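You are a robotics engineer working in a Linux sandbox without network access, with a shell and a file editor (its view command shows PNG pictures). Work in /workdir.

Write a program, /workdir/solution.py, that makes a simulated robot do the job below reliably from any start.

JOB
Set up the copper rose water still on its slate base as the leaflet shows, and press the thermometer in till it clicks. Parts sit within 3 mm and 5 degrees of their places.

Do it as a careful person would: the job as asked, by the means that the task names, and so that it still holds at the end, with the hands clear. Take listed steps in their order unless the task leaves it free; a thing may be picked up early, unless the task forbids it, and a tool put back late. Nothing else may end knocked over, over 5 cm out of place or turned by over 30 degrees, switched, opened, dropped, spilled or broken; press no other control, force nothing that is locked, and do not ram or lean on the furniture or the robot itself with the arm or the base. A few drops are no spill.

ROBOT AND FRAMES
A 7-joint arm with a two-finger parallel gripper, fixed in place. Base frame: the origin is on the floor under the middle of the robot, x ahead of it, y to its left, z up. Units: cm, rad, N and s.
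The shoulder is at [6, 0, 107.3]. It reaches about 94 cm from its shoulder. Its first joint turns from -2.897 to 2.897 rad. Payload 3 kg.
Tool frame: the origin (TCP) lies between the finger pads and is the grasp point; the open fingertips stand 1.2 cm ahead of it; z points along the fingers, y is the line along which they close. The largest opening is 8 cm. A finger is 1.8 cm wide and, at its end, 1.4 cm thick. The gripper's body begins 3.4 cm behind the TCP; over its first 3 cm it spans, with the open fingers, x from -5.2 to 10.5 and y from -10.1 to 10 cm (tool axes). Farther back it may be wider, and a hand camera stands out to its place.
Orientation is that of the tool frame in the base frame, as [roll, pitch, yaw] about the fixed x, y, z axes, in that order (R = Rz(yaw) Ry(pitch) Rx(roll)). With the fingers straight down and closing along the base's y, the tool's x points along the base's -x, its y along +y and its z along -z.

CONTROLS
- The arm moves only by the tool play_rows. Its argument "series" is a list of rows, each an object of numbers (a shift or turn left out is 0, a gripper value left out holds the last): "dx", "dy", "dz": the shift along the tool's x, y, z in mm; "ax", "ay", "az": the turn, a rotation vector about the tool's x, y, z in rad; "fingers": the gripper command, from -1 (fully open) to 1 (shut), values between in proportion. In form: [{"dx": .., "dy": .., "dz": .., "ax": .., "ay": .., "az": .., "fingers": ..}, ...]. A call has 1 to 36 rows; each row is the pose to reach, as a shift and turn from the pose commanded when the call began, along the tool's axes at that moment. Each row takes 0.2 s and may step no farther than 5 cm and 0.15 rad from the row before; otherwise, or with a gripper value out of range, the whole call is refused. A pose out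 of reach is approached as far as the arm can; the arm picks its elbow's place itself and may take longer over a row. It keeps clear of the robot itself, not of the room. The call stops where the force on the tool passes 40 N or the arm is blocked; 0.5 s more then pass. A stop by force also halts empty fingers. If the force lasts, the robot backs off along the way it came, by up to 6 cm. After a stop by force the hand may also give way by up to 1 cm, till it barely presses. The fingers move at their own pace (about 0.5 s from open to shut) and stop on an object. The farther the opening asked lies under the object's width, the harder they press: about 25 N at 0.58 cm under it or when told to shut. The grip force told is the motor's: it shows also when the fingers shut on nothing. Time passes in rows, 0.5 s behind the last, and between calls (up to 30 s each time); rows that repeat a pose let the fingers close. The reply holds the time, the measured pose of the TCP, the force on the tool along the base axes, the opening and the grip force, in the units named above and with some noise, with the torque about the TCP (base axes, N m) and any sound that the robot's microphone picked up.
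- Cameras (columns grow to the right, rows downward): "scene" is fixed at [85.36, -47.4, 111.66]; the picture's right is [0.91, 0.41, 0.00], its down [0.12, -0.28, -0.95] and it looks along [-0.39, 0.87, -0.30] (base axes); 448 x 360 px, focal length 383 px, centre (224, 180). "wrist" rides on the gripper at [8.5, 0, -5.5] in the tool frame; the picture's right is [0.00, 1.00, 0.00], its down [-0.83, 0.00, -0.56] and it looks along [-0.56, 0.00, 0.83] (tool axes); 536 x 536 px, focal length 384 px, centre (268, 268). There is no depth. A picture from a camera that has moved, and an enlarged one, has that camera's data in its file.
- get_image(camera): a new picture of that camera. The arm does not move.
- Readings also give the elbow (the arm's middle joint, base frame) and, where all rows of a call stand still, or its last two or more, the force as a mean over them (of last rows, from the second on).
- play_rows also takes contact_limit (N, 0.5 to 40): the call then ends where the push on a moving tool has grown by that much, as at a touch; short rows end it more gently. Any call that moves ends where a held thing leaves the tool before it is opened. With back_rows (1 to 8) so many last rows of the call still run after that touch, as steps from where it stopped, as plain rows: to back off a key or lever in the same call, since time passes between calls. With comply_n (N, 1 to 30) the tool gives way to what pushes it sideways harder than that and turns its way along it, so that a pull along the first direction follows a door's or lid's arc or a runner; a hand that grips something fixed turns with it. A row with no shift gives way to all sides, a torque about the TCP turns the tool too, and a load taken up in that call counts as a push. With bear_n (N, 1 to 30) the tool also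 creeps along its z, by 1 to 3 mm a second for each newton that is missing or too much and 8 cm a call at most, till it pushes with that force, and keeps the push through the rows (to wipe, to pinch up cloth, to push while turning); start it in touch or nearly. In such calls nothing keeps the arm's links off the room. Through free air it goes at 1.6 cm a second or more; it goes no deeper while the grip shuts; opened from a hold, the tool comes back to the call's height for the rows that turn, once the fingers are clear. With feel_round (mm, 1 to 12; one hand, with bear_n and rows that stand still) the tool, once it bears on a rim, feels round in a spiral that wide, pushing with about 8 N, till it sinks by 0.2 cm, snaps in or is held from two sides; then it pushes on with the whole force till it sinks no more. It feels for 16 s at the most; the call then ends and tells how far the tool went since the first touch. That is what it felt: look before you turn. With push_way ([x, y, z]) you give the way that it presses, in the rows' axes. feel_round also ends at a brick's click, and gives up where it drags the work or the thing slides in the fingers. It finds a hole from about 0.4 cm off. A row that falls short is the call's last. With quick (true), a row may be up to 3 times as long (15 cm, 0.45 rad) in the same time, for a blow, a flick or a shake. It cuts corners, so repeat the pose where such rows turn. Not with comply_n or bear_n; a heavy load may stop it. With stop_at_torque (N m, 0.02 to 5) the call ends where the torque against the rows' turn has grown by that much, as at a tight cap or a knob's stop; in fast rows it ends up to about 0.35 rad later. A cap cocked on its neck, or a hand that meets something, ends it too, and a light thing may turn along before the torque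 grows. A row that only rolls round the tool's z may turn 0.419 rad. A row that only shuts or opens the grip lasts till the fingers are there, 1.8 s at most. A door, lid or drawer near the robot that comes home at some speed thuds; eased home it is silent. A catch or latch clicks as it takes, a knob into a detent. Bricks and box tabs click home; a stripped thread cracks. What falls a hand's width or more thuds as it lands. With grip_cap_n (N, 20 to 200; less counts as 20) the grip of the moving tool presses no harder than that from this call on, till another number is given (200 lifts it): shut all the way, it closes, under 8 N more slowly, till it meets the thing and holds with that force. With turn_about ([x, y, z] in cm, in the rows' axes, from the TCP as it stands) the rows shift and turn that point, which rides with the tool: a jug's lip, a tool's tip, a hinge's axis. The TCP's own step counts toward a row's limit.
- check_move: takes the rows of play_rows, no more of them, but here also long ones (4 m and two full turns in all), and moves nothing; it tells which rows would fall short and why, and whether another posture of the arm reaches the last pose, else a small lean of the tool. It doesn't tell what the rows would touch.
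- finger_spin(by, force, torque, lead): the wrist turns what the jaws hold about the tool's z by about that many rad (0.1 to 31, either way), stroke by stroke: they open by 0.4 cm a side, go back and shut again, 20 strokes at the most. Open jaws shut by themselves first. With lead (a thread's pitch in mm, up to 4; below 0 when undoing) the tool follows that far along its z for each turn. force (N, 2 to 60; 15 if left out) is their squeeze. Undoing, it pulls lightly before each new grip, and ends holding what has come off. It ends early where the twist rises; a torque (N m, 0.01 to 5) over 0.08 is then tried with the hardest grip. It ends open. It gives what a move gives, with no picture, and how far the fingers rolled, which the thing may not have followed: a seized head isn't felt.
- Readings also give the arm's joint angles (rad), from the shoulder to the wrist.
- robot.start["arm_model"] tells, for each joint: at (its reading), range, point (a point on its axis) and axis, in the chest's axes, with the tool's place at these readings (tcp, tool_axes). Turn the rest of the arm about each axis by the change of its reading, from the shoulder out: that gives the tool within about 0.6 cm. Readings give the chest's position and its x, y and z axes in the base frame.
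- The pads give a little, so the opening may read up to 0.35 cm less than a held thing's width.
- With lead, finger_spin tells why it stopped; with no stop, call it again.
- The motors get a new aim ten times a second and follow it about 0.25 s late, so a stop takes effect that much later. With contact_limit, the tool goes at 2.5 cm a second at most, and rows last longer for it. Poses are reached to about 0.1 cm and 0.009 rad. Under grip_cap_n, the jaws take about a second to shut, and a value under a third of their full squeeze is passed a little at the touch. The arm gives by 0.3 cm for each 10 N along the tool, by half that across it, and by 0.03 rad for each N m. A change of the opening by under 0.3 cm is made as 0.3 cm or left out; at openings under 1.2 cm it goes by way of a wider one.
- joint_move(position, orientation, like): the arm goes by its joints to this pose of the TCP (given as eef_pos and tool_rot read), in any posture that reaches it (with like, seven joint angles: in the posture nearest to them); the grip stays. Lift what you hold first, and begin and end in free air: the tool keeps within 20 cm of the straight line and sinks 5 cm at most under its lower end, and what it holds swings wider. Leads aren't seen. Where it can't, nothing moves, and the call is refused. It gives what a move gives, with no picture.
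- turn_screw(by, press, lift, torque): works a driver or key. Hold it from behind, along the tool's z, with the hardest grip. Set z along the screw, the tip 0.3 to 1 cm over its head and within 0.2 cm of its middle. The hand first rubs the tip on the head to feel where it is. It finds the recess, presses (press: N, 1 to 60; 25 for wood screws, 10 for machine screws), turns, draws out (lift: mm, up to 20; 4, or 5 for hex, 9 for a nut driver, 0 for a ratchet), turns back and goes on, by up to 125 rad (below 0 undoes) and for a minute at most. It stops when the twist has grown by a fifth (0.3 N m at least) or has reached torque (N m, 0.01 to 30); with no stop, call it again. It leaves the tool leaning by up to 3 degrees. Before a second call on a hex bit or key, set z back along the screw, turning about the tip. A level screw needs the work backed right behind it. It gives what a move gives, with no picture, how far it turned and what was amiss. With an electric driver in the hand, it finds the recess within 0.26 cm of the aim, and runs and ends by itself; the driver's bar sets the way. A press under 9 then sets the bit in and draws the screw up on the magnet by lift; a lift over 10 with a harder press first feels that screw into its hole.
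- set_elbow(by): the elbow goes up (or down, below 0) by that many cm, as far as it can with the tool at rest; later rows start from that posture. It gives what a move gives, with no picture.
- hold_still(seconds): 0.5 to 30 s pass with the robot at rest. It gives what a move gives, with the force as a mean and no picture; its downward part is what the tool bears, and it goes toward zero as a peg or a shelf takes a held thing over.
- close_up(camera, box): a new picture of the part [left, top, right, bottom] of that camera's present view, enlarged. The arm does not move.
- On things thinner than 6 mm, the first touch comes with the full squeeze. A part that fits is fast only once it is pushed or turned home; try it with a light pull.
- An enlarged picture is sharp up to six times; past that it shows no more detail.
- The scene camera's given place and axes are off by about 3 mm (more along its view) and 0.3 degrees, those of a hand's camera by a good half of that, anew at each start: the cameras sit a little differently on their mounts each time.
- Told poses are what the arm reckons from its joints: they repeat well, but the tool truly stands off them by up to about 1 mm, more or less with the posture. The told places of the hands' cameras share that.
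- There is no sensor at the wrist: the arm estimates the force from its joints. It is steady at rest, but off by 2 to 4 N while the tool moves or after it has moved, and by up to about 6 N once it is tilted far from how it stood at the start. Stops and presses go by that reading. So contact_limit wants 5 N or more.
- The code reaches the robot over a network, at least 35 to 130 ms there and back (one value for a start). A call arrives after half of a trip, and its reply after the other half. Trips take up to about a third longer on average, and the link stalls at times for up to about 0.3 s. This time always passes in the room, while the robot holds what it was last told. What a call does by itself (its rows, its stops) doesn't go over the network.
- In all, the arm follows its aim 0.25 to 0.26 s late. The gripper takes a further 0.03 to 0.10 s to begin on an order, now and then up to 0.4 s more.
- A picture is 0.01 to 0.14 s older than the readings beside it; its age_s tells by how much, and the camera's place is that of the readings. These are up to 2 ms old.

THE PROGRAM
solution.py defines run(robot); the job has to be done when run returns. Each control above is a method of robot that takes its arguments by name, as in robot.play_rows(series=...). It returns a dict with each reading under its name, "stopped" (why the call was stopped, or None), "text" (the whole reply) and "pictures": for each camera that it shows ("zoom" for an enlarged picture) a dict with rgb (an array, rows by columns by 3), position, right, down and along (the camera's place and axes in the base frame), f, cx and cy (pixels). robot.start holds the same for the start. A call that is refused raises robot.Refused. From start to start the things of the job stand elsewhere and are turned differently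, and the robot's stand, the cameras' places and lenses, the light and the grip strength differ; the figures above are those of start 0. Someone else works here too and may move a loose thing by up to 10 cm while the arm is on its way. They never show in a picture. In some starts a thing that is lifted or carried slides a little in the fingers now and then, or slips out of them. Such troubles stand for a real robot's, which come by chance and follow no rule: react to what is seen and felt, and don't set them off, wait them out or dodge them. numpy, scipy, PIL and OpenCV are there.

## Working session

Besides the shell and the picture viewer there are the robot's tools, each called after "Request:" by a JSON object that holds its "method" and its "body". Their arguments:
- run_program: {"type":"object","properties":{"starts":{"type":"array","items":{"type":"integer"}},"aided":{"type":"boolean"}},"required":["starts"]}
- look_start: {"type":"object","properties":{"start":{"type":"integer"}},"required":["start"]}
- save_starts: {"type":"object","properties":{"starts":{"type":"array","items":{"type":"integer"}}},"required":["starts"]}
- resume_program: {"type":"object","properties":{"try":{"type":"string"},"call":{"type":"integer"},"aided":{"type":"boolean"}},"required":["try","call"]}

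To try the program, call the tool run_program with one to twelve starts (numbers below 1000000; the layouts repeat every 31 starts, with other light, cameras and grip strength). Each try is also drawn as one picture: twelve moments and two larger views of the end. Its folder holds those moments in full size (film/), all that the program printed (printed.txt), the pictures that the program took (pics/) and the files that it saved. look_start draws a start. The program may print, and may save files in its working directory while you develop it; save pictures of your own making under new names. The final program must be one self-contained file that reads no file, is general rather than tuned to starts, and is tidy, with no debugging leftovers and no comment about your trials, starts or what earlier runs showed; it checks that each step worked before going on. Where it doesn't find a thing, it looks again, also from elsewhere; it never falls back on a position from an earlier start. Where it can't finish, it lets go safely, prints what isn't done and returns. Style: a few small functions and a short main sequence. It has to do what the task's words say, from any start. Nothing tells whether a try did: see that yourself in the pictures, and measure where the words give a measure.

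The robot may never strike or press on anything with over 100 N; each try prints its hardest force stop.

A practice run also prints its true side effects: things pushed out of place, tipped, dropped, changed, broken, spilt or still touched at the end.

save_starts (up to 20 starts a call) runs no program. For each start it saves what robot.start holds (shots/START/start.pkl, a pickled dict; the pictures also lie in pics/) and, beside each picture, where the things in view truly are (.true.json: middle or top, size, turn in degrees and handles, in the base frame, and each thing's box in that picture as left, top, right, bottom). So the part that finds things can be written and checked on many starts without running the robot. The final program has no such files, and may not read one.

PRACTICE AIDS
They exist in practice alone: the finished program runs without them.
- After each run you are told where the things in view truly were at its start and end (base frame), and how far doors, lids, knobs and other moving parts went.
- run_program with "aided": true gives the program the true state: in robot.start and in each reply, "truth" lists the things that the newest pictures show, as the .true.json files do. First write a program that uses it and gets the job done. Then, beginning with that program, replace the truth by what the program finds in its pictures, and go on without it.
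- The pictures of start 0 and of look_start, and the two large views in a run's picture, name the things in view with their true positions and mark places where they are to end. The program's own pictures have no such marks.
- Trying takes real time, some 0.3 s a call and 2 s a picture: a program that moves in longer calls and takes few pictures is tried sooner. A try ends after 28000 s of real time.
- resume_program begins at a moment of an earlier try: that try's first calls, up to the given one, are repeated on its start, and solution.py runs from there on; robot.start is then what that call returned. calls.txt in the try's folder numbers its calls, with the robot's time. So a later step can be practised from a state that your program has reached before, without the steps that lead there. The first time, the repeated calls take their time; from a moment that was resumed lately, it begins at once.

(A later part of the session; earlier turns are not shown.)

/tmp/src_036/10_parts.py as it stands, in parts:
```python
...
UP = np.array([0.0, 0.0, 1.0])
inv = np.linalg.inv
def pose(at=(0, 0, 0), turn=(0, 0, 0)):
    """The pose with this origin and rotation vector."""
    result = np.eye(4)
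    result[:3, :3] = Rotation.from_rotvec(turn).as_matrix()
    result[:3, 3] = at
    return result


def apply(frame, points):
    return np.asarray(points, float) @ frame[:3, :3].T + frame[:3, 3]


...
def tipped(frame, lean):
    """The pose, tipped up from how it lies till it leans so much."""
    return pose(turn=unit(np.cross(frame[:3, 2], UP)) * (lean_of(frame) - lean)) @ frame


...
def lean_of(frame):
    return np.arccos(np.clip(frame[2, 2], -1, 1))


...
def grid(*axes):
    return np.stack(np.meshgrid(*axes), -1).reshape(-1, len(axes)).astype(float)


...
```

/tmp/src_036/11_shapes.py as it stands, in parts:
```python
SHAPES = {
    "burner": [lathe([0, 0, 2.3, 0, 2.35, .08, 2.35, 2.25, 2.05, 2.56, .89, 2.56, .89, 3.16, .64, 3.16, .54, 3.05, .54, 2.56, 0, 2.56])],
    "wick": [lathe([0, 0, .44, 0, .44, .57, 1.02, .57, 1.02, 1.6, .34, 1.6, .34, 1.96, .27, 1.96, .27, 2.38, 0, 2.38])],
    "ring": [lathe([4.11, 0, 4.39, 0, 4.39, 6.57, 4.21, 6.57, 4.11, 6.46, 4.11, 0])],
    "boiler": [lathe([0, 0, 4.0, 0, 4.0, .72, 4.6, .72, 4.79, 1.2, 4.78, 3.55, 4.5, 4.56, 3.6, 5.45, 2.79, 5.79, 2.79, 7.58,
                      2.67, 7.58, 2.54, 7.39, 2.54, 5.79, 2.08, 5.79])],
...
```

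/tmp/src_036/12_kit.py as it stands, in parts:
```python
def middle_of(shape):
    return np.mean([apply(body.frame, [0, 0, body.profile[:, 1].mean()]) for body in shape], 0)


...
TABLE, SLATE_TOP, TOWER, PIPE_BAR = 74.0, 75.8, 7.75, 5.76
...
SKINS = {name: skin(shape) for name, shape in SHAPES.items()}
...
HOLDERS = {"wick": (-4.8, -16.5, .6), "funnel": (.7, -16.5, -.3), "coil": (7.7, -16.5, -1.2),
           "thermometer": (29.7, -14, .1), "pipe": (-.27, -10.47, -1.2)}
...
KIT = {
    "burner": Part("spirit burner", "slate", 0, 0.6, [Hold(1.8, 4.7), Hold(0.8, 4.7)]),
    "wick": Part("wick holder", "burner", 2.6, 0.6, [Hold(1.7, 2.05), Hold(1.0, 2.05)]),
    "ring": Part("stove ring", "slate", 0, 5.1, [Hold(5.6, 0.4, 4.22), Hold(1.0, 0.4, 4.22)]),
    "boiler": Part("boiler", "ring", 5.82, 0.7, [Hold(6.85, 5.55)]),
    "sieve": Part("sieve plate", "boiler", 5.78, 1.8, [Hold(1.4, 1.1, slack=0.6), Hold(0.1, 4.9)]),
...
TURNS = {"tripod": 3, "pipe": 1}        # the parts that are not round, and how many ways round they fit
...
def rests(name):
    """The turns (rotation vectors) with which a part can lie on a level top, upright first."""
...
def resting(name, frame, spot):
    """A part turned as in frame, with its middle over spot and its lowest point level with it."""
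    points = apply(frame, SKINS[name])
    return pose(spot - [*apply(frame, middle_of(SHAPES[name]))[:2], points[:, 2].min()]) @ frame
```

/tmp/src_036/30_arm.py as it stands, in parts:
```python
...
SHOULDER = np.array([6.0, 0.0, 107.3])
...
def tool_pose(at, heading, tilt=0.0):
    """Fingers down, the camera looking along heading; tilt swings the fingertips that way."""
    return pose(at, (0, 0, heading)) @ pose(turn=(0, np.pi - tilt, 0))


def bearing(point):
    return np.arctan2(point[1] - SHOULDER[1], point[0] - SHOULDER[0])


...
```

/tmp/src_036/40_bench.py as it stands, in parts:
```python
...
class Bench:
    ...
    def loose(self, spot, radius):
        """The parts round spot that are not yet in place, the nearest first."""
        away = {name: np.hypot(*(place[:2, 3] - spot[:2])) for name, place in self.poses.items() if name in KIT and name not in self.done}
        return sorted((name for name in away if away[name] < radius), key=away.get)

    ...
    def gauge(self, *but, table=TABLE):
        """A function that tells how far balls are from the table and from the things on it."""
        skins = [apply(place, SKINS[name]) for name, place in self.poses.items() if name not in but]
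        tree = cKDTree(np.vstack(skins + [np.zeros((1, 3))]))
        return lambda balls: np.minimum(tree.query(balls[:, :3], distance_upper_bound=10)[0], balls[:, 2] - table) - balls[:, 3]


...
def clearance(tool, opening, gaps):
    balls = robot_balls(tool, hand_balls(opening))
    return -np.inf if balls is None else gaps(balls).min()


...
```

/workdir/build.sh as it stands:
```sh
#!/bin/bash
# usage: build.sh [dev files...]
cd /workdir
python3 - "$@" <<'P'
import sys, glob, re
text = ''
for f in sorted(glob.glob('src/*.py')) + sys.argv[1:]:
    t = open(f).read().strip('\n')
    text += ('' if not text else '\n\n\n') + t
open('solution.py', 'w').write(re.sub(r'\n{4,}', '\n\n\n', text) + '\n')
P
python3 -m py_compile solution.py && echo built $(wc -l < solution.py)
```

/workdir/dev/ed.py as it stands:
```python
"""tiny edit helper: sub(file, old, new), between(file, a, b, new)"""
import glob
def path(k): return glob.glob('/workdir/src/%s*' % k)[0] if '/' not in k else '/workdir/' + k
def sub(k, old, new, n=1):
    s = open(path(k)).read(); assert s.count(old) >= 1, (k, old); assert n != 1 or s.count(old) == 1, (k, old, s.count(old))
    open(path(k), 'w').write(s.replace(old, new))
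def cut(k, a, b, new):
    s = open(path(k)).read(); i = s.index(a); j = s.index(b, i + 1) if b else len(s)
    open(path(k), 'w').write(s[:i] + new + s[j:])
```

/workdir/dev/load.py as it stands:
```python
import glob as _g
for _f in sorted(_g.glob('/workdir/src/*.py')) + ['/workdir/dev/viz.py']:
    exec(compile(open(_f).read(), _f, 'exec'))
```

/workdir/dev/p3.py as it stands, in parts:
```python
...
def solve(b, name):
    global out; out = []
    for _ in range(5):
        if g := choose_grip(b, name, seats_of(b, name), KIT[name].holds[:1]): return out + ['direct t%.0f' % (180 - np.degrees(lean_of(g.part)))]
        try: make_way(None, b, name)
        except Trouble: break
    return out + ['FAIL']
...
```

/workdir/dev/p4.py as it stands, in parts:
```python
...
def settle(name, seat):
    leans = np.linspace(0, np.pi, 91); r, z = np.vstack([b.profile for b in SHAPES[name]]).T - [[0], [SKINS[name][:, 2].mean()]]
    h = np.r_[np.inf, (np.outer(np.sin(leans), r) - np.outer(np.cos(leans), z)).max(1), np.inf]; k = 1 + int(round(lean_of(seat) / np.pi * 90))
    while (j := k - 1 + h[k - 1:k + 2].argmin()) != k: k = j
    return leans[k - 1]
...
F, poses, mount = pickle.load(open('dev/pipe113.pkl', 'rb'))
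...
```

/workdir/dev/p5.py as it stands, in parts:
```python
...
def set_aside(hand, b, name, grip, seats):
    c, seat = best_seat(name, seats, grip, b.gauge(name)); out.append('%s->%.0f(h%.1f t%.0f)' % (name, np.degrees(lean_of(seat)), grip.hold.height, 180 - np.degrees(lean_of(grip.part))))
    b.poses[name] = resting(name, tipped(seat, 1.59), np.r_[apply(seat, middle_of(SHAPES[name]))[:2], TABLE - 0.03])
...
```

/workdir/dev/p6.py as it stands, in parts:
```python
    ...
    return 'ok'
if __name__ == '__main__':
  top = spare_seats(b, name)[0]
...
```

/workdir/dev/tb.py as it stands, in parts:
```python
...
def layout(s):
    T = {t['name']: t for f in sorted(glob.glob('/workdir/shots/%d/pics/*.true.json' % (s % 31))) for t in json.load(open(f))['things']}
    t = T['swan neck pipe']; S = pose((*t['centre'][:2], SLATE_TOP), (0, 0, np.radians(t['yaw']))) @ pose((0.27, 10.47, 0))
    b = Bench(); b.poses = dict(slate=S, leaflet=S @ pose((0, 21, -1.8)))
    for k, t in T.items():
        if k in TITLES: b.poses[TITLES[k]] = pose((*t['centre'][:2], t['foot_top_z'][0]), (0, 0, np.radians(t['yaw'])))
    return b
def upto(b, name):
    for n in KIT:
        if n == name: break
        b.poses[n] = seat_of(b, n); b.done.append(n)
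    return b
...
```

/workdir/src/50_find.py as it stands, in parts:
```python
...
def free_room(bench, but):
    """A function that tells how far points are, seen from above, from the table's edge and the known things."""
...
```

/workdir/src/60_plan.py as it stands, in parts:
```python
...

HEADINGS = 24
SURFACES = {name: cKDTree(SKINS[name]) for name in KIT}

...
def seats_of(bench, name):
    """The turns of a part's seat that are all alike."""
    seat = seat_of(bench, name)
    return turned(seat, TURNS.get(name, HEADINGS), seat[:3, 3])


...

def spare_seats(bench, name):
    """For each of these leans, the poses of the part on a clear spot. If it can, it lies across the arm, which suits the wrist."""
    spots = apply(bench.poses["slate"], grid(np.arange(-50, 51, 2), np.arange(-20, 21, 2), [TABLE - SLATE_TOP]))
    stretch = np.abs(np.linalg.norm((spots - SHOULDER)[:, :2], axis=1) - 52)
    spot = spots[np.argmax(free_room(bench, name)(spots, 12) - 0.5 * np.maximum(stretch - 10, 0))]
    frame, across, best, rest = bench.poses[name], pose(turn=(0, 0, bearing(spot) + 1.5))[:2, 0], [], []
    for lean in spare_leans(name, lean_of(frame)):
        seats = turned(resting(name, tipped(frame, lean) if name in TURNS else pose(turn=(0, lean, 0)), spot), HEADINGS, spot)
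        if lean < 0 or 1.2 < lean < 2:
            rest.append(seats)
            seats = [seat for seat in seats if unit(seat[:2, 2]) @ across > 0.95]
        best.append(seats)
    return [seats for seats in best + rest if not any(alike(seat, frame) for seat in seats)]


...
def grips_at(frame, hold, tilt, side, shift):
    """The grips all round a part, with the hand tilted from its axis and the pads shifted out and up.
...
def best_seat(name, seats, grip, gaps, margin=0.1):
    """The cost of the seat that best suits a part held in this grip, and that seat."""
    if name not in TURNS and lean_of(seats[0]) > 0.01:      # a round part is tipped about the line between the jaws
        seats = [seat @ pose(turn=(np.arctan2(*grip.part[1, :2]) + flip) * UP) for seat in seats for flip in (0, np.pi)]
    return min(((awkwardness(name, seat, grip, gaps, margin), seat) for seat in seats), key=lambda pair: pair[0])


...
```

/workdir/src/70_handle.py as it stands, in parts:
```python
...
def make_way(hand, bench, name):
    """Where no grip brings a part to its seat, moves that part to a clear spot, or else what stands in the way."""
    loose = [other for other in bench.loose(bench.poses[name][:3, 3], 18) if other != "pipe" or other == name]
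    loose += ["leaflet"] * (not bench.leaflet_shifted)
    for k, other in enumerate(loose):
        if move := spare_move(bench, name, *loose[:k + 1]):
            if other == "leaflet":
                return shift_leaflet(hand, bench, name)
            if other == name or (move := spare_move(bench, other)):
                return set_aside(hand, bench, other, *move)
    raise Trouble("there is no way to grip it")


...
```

View /workdir/pics/m.png

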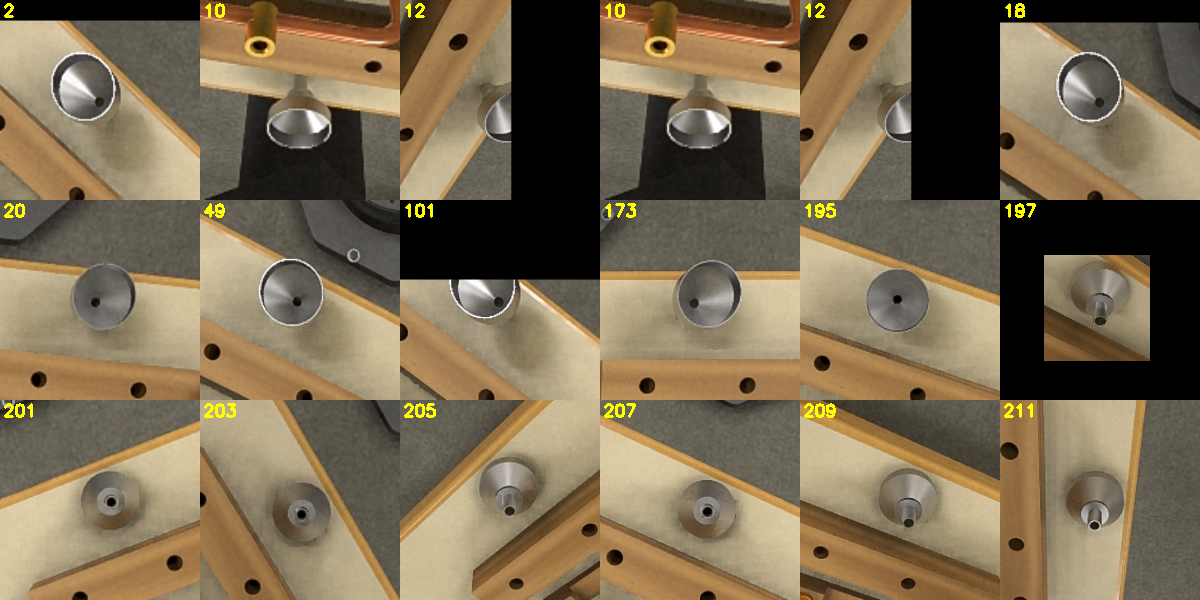

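```bash
cd /workdir && cat > dev/mc.py <<'P'
"""mc.py k n names... : planner on displaced / tumbled parts"""
exec(open('/workdir/dev/tb.py').read())
def case(s, name, lean, seed=0):
    rng = np.random.default_rng([s, list(KIT).index(name), int(lean * 100), seed]); b = layout(s)
    if name not in b.poses: return
    p0 = b.poses[name][:3, 3]; upto(b, name); gaps = b.gauge(name, table=-np.inf)
    for _ in range(200):
        a, r = rng.uniform(0, 2 * np.pi), rng.uniform(3, 10)
        f = resting(name, pose(turn=(0, 0, rng.uniform(0, 6.3))) @ pose(turn=(0, lean, 0)), np.r_[p0[:2] + r * np.array([np.cos(a), np.sin(a)]), TABLE])
        pts = apply(f, SKINS[name][::5]); loc = apply(inv(b.poses['slate']), pts)
        if gaps(np.insert(pts, 3, 0, 1)).min() > 0.45 and loc[:, 1].min() > -25.5 and (apply(inv(b.poses['leaflet']), pts)[:, 1].max() < 0 or np.abs(apply(inv(b.poses['leaflet']), pts)[:, 0]).min() > 21.5):
            b.poses[name] = f; return b
def set_aside(hand, b, name, grip, seats):
    c, seat = best_seat(name, seats, grip, b.gauge(name)); out.append('%s->%.0f(h%.1f t%.0f)' % (name, np.degrees(lean_of(seat)), grip.hold.height, 180 - np.degrees(lean_of(grip.part))))
    if lean_of(seat) > 0.01 and lean_of(seat) < 3:
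        lean = settle(name, seat) if name not in TURNS else 1.59 if name == 'pipe' else 0 if lean_of(seat) < 1 else 1.44
        seat = resting(name, tipped(seat, lean), np.r_[apply(seat, middle_of(SHAPES[name]))[:2], TABLE])
    b.poses[name] = seat
if __name__ == '__main__':
  i = 0
  for s in range(31):
    for a in sys.argv[3:]:
        name, lean = a.split(':'); i += 1
        if (i + s) % int(sys.argv[2]) != int(sys.argv[1]): continue
        b = case(s, name, np.radians(float(lean))); t = time.time()
        if b: print(s, a, apply(inv(b.poses['slate']), apply(b.poses[name], middle_of(SHAPES[name])))[:2].round(1), solve(b, name), '%.0fs' % (time.time() - t), flush=True)
P
python3 - <<'P'
exec(open('/workdir/dev/tb.py').read())
for n in KIT: print(n, np.degrees(np.array(rests(n))[:, 1]).round())
for n in HOLDERS: print(n, sum(layout(s).poses[n][2,3] > 74.2 for s in range(31) if n in layout(s).poses))
P
A="burner:0 ring:0 boiler:0 sieve:0 column:0 basket:0 helmet:0 bottle:0 tripod:0 pot:0 lid:0"
(OMP_NUM_THREADS=1 timeout 560 python3 dev/mc.py 0 2 $A > /tmp/a.txt 2>&1 &  OMP_NUM_THREADS=1 timeout 560 python3 dev/mc.py 1 2 $A > /tmp/b.txt 2>&1; wait); cat /tmp/a.txt /tmp/b.txt | wc -l; cat /tmp/a.txt /tmp/b.txt | grep -v "\['direct" | cut -c1-200
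```

```text
burner [  0.  90. 152. 180.]
wick [  0.  45.  90. 134. 180.]
ring [  0.  90. 180.]
boiler [  0.  91. 120. 180.]
sieve [  0. 142. 180.]
column [  0.  68.  90. 180.]
basket [  0.  90. 129. 180.]
helmet [  0.  60. 127. 180.]
bottle [  0.  89.  90. 116. 180.]
funnel [  0.  62.  90. 180.]
tripod [0. 0. 0.]
pot [  0.  90. 180.]
coil [  0.  58.  90. 112.]
lid [  0. 152. 180.]
pipe [ 0. 87. 90. 91.]
thermometer [  0.  51.  90. 180.]
wick 31
funnel 3
coil 2
thermometer 0
pipe 31
341
3 column:0 [-37.1  21.6] ['FAIL'] 4s
21 boiler:0 [-46.2  20.9] ['FAIL'] 2s
```

```bash
cd /workdir && A="funnel:62 funnel:180 thermometer:51 thermometer:90 thermometer:180 coil:58 coil:90 wick:45 wick:90 wick:134"
OMP_NUM_THREADS=1 python3 dev/mc.py 0 2 $A > /tmp/a.txt 2>&1 &  
cd /workdir; A="funnel:62 funnel:180 thermometer:51 thermometer:90 thermometer:180 coil:58 coil:90 wick:45 wick:90 wick:134"; OMP_NUM_THREADS=1 python3 dev/mc.py 1 2 $A > /tmp/b.txt 2>&1; wait; cat /tmp/a.txt /tmp/b.txt | wc -l; cat /tmp/a.txt /tmp/b.txt | grep -E "FAIL|Error" | cut -c1-200
```

```text
Still running in the background as job /tmp/bash_jobs.1000/4e4d40679cc9 (pid 10443).
```

```bash
cd /workdir; cat /tmp/bash_jobs.1000/4e4d40679cc9/rc 2>/dev/null; pgrep -af mc.py; cat /tmp/a.txt /tmp/b.txt | wc -l; cat /tmp/a.txt /tmp/b.txt | grep -E "FAIL|Error" | cut -c1-200
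```

```text
0
310
0 wick:134 [ -9.6 -13.8] ['FAIL'] 45s
3 wick:90 [-14.2 -14.4] ['wick->90(h1.0 t90)', 'FAIL'] 16s
5 coil:90 [ 0.1 11.5] ['FAIL'] 20s
5 wick:90 [  3.4 -20.6] ['FAIL'] 22s
6 wick:134 [ -9.3 -24.2] ['wick->134(h1.0 t160)', 'wick->90(h1.0 t120)', 'FAIL'] 30s
7 funnel:62 [ -2.4 -21.3] ['FAIL'] 27s
7 wick:90 [ -1.3 -20.8] ['FAIL'] 25s
8 wick:45 [ -3.1 -20.3] ['FAIL'] 23s
8 wick:134 [  0.6 -21.2] ['funnel->0(h3.6 t0)', 'wick->90(h1.0 t140)', 'FAIL'] 43s
9 wick:90 [ -1.5 -20.3] ['FAIL'] 26s
10 wick:134 [-11.4 -13.4] ['FAIL'] 47s
11 wick:90 [ -8.8 -17.8] ['FAIL'] 17s
15 coil:90 [ 3.6 14.9] ['FAIL'] 16s
15 wick:90 [ -8.5 -15.1] ['FAIL'] 17s
16 wick:134 [ -3.6 -20.8] ['FAIL'] 36s
18 wick:134 [-10.1 -17.6] ['FAIL'] 45s
20 wick:134 [ -3.4 -23.8] ['wick->90(h1.0 t110)', 'FAIL'] 26s
21 wick:90 [ -3.7 -24.3] ['wick->90(h1.0 t80)', 'FAIL'] 28s
23 funnel:62 [-1.1 17.8] ['leaflet', 'FAIL'] 21s
24 wick:134 [ -8.4 -14.6] ['FAIL'] 39s
26 wick:45 [-11.6 -11.1] ['FAIL'] 35s
26 wick:134 [ -9.2 -19.6] ['funnel->0(h3.6 t0)', 'wick->103(h1.0 t130)', 'FAIL'] 47s
28 wick:134 [-12.6 -14.2] ['funnel->0(h3.6 t0)', 'wick->90(h1.0 t130)', 'FAIL'] 45s
30 wick:134 [ -2.6 -20.6] ['FAIL'] 32s
1 wick:134 [  0.8 -22.1] ['FAIL'] 40s
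3 wick:134 [-12.2 -12.9] ['wick->90(h1.0 t130)', 'FAIL'] 16s
4 wick:90 [ -9.5 -15.2] ['FAIL'] 31s
7 thermometer:90 [ 14.2 -18.2] ['FAIL'] 14s
7 wick:134 [ -4.3 -21.5] ['FAIL'] 49s
8 wick:90 [  1.7 -20.9] ['FAIL'] 17s
9 wick:134 [-10.8 -14. ] ['FAIL'] 55s
11 wick:45 [ -2.7 -19.9] ['FAIL'] 30s
11 wick:134 [ -6.4 -21.4] ['wick->90(h1.0 t110)', 'FAIL'] 13s
15 coil:58 [ 3.5 15.6] ['FAIL'] 17s
16 wick:90 [ -1.5 -22. ] ['FAIL'] 20s
21 wick:134 [  1. -24.] ['wick->90(h1.0 t120)', 'FAIL'] 27s
23 wick:45 [-10.4 -12.8] ['FAIL'] 46s
23 wick:134 [ -6.4 -20.4] ['sieve->0(h1.4 t0)', 'wick->134(h1.0 t120)', 'wick->103(h1.0 t110)', 'FAIL'] 47s
24 wick:90 [ -4.6 -23.5] ['wick->90(h1.7 t80)', 'FAIL'] 12s
28 wick:90 [ -8.9 -15.9] ['FAIL'] 24s
30 wick:90 [ -3.8 -23.9] ['wick->90(h1.0 t70)', 'FAIL'] 16s
```

```bash
cd /workdir && cat > /tmp/t.py <<'P'
exec(open('/workdir/dev/mc.py').read().split("if __name__")[0])
from collections import Counter
name = 'wick'
for s in (24, 30):
    b = case(s, name, np.pi / 2); print(solve(b, name)); f = b.poses[name]; gaps = b.gauge(name); print(s, apply(inv(b.poses['slate']), f[:3, 3]), np.degrees(lean_of(f)), f[:3, 2], bearing(f[:3, 3]))
    for hold in KIT[name].holds[:1]:
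      for tilt in (30, 40, 50, 60, -40, -50):
        for sh in ((0, 0), (0, .35), (.45, 0), (.45, .35), (.8, .35), (.95, .2)):
            G = grips_at(f, hold, np.radians(tilt), 0, sh); g = min(G, key=lambda g: (f @ inv(g.part))[2, 2])
            print(hold.height, tilt, sh, why(name, f, g, gaps), '|', Counter(why(name, S, g, gaps)[:30] for S in seats_of(b, name)).most_common(2), best_seat(name, spare_seats(b, name)[0], g, gaps)[0].__round__(1))
    break
P
python3 /tmp/t.py
```

```text
['wick->90(h1.7 t80)', 'FAIL']
24 [ 50.651 -15.128  -0.78 ] 90.0 [0.259 0.966 0.   ] -0.003326716162263748
1.7 30 (0, 0) room-1.09[3.5, 11.0, -20.7] | [('reach0', 11), ('ok', 10)] 2.2
1.7 30 (0, 0.35) room-1.08[3.5, 11.0, -20.7] | [('reach0', 11), ('ok', 10)] 1.7
1.7 30 (0.45, 0) room-1.06[3.0, 11.2, -20.7] | [('reach0', 11), ('ok', 10)] 2.2
1.7 30 (0.45, 0.35) room-1.05[3.0, 11.2, -20.7] | [('reach0', 11), ('ok', 10)] 1.7
1.7 30 (0.8, 0.35) room-0.94[3.0, 11.2, -20.7] | [('reach0', 11), ('ok', 10)] 1.7
1.7 30 (0.95, 0.2) room-0.89[3.0, 11.2, -20.7] | [('reach0', 11), ('ok', 10)] 1.9
1.7 40 (0, 0) room-0.58[-0.0, 0.0, -20.7] | [('reach0', 15), ('ok', 9)] inf
1.7 40 (0, 0.35) room-0.61[-1.6, 4.5, -12.0] | [('reach0', 15), ('ok', 9)] inf
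1.7 40 (0.45, 0) room-0.52[-1.6, 4.5, -12.0] | [('reach0', 15), ('ok', 9)] inf
1.7 40 (0.45, 0.35) room-0.60[-1.6, 4.5, -12.0] | [('reach0', 15), ('ok', 9)] inf
1.7 40 (0.8, 0.35) room-0.60[-1.6, 4.5, -12.0] | [('reach0', 15), ('ok', 9)] inf
1.7 40 (0.95, 0.2) room-0.58[-1.6, 4.5, -12.0] | [('reach0', 15), ('ok', 9)] inf
1.7 50 (0, 0) room-0.26[-0.6, 2.0, 0.8] | [('reach0', 15), ('ok', 4)] inf
1.7 50 (0, 0.35) room-0.26[-0.0, 0.0, -13.7] | [('reach0', 15), ('ok', 4)] inf
1.7 50 (0.45, 0) room-0.22[-0.0, -0.0, -13.7] | [('reach0', 15), ('ok', 4)] inf
1.7 50 (0.45, 0.35) room-0.26[0.0, 0.0, -13.7] | [('reach0', 15), ('ok', 4)] inf
1.7 50 (0.8, 0.35) room-0.25[0.0, 0.0, -13.7] | [('reach0', 15), ('ok', 5)] inf
1.7 50 (0.95, 0.2) room-0.22[0.0, 0.0, -13.7] | [('reach0', 15), ('ok', 5)] inf
1.7 60 (0, 0) room-0.22[-0.6, 2.0, 0.8] | [('reach0', 19), ('room-0.28[9.1, 0.0, -6.6]', 2)] inf
1.7 60 (0, 0.35) room-0.22[-0.6, 2.0, 0.9] | [('reach0', 19), ('room-0.16[9.1, 0.0, -6.6]', 2)] inf
1.7 60 (0.45, 0) ok | [('reach0', 20), ('room-0.75[9.1, 0.0, -6.6]', 2)] inf
1.7 60 (0.45, 0.35) ok | [('reach0', 20), ('room-0.73[9.1, 0.0, -6.6]', 2)] inf
1.7 60 (0.8, 0.35) ok | [('reach0', 20), ('room-0.74[9.1, 0.0, -6.6]', 1)] inf
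1.7 60 (0.95, 0.2) ok | [('reach0', 20), ('room-0.74[9.1, 0.0, -6.6]', 1)] inf
1.7 -40 (0, 0) reach0 | [('ok', 15), ('reach0', 9)] 0.9
1.7 -40 (0, 0.35) reach0 | [('ok', 15), ('reach0', 9)] 0.7
1.7 -40 (0.45, 0) reach0 | [('ok', 15), ('reach0', 9)] 0.9
1.7 -40 (0.45, 0.35) reach0 | [('ok', 15), ('reach0', 9)] 0.7
1.7 -40 (0.8, 0.35) reach0 | [('ok', 15), ('reach0', 9)] 0.7
1.7 -40 (0.95, 0.2) reach0 | [('ok', 15), ('reach0', 9)] 0.8
1.7 -50 (0, 0) reach0 | [('ok', 13), ('reach0', 9)] 3.1
1.7 -50 (0, 0.35) reach0 | [('ok', 14), ('reach0', 9)] 2.2
1.7 -50 (0.45, 0) reach0 | [('ok', 13), ('reach0', 9)] 3.1
1.7 -50 (0.45, 0.35) reach0 | [('ok', 14), ('reach0', 9)] 2.2
1.7 -50 (0.8, 0.35) reach0 | [('ok', 14), ('reach0', 9)] 2.3
1.7 -50 (0.95, 0.2) reach0 | [('ok', 14), ('reach0', 9)] 2.6
```

```bash
cd /workdir && cp /tmp/a.txt /tmp/mc_a0.txt; cp /tmp/b.txt /tmp/mc_b0.txt; python3 - <<'P'
import sys; sys.path.insert(0,'dev')
from ed import *
cut('60', "def spare_seats", "    for lean in spare_leans", '''def clear_spot(bench, name):
    """A spot on the table with room round it, and if possible with room for a hand that comes slantwise across the arm."""
    spots, gaps = apply(bench.poses["slate"], grid(np.arange(-50, 51, 2), np.arange(-20, 21, 2), [TABLE - SLATE_TOP])), bench.gauge(name)
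    stretch = np.abs(np.linalg.norm((spots - SHOULDER)[:, :2], axis=1) - 52)
    merit = free_room(bench, name)(spots, 12) - 0.5 * np.maximum(stretch - 10, 0)
    spots = spots[np.argsort(-merit)[:np.sum(merit > 0.6 * merit.max())]]
    return next((spot for spot in spots if clearance(tool_pose(spot + 3 * UP, bearing(spot) + ACROSS, -0.9), 3, gaps) > 0.7), spots[0])


def spare_seats(bench, name):
    """For each of these leans, the poses of the part on a clear spot. If it can, it lies across the arm, which suits the wrist."""
    frame, spot, best, rest = bench.poses[name], clear_spot(bench, name), [], []
    across = pose(turn=(0, 0, bearing(spot) + ACROSS))[:2, 0]
''')
sub('60', "HEADINGS = 24\n", "HEADINGS, ACROSS = 24, 1.5\n")
sub('70', '''    loose = [other for other in bench.loose(bench.poses[name][:3, 3], 18) if other != "pipe" or other == name]
    loose += ["leaflet"] * (not bench.leaflet_shifted)
''', '''    loose = bench.loose(bench.poses[name][:3, 3], 18) + ["leaflet"] * (not bench.leaflet_shifted)
    loose.sort(key=lambda other: (other != name, other == "pipe"))
''')
P
cat > dev/mc2.py <<'P'
"""mc2.py k n file... : the failed cases of earlier mc runs again"""
exec(open('/workdir/dev/mc.py').read().split("if __name__")[0])
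L = [l.split() for f in sys.argv[3:] for l in open(f) if 'FAIL' in l]
for i, l in enumerate(L):
    if i % int(sys.argv[2]) != int(sys.argv[1]): continue
    s, a = int(l[0]), l[1]; name, lean = a.split(':')
    b = case(s, name, np.radians(float(lean))); t = time.time()
    print(s, a, apply(inv(b.poses['slate']), apply(b.poses[name], middle_of(SHAPES[name])))[:2].round(1), solve(b, name), '%.0fs' % (time.time() - t), flush=True)
P
sed -i 's/for _ in range(5):/for _ in range(7):/' dev/p3.py
(OMP_NUM_THREADS=1 python3 dev/mc2.py 0 2 /tmp/mc_?0.txt > /tmp/a.txt 2>&1 &  OMP_NUM_THREADS=1 python3 dev/mc2.py 1 2 /tmp/mc_?0.txt > /tmp/b.txt 2>&1; wait); cat /tmp/a.txt /tmp/b.txt | cut -c1-200
```

```text
0 wick:134 [ -9.6 -13.8] ['FAIL'] 49s
5 coil:90 [ 0.1 11.5] ['FAIL'] 14s
6 wick:134 [ -9.3 -24.2] ['wick->134(h1.0 t160)', 'wick->90(h1.0 t120)', 'FAIL'] 22s
7 wick:90 [ -1.3 -20.8] ['FAIL'] 22s
8 wick:134 [  0.6 -21.2] ['funnel->0(h3.6 t0)', 'wick->90(h1.0 t140)', 'direct t50'] 21s
10 wick:134 [-11.4 -13.4] ['FAIL'] 43s
15 coil:90 [ 3.6 14.9] ['FAIL'] 12s
16 wick:134 [ -3.6 -20.8] ['FAIL'] 34s
20 wick:134 [ -3.4 -23.8] ['wick->90(h1.0 t110)', 'direct t40'] 4s
23 funnel:62 [-1.1 17.8] ['leaflet', 'FAIL'] 16s
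26 wick:45 [-11.6 -11.1] ['FAIL'] 35s
28 wick:134 [-12.6 -14.2] ['funnel->0(h3.6 t0)', 'wick->103(h1.0 t130)', 'direct t40'] 22s
1 wick:134 [  0.8 -22.1] ['FAIL'] 44s
4 wick:90 [ -9.5 -15.2] ['FAIL'] 30s
7 wick:134 [ -4.3 -21.5] ['FAIL'] 48s
9 wick:134 [-10.8 -14. ] ['FAIL'] 55s
11 wick:134 [ -6.4 -21.4] ['wick->90(h1.0 t110)', 'direct t50'] 3s
16 wick:90 [ -1.5 -22. ] ['FAIL'] 20s
23 wick:45 [-10.4 -12.8] ['FAIL'] 42s
24 wick:90 [ -4.6 -23.5] ['wick->90(h1.7 t80)', 'FAIL'] 10s
30 wick:90 [ -3.8 -23.9] ['wick->90(h1.0 t70)', 'direct t40'] 4s
3 wick:90 [-14.2 -14.4] ['wick->90(h1.0 t60)', 'direct t40'] 5s
5 wick:90 [  3.4 -20.6] ['FAIL'] 20s
7 funnel:62 [ -2.4 -21.3] ['FAIL'] 25s
8 wick:45 [ -3.1 -20.3] ['FAIL'] 21s
9 wick:90 [ -1.5 -20.3] ['FAIL'] 22s
11 wick:90 [ -8.8 -17.8] ['FAIL'] 16s
15 wick:90 [ -8.5 -15.1] ['FAIL'] 17s
18 wick:134 [-10.1 -17.6] ['FAIL'] 45s
21 wick:90 [ -3.7 -24.3] ['wick->90(h1.7 t80)', 'direct t50'] 4s
24 wick:134 [ -8.4 -14.6] ['FAIL'] 39s
26 wick:134 [ -9.2 -19.6] ['funnel->0(h3.6 t0)', 'wick->134(h1.0 t130)', 'wick->90(h1.0 t130)', 'ring->0(h5.6 t0)', 'ring->20(h5.6 t0)', 'ring->20(h5.6 t0)', 'ring->20(h5.6 t0)', 'FAIL'] 69s
30 wick:134 [ -2.6 -20.6] ['FAIL'] 34s
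3 wick:134 [-12.2 -12.9] ['wick->134(h1.0 t130)', 'wick->90(h1.0 t110)', 'wick->90(h1.7 t70)', 'direct t40'] 30s
7 thermometer:90 [ 14.2 -18.2] ['FAIL'] 11s
8 wick:90 [  1.7 -20.9] ['FAIL'] 18s
11 wick:45 [ -2.7 -19.9] ['FAIL'] 30s
15 coil:58 [ 3.5 15.6] ['FAIL'] 13s
21 wick:134 [  1. -24.] ['wick->90(h1.0 t120)', 'direct t50'] 4s
23 wick:134 [ -6.4 -20.4] ['sieve->0(h1.4 t0)', 'wick->103(h1.0 t120)', 'direct t40'] 19s
28 wick:90 [ -8.9 -15.9] ['FAIL'] 25s
```

```bash
cd /workdir && ./build.sh && awk 'length>140{print FILENAME": "FNR": "length}' solution.py; cp solution.py /tmp/final_037.py; rm -rf /tmp/src_037; cp -r src /tmp/src_037
```

```text
built 1367
```

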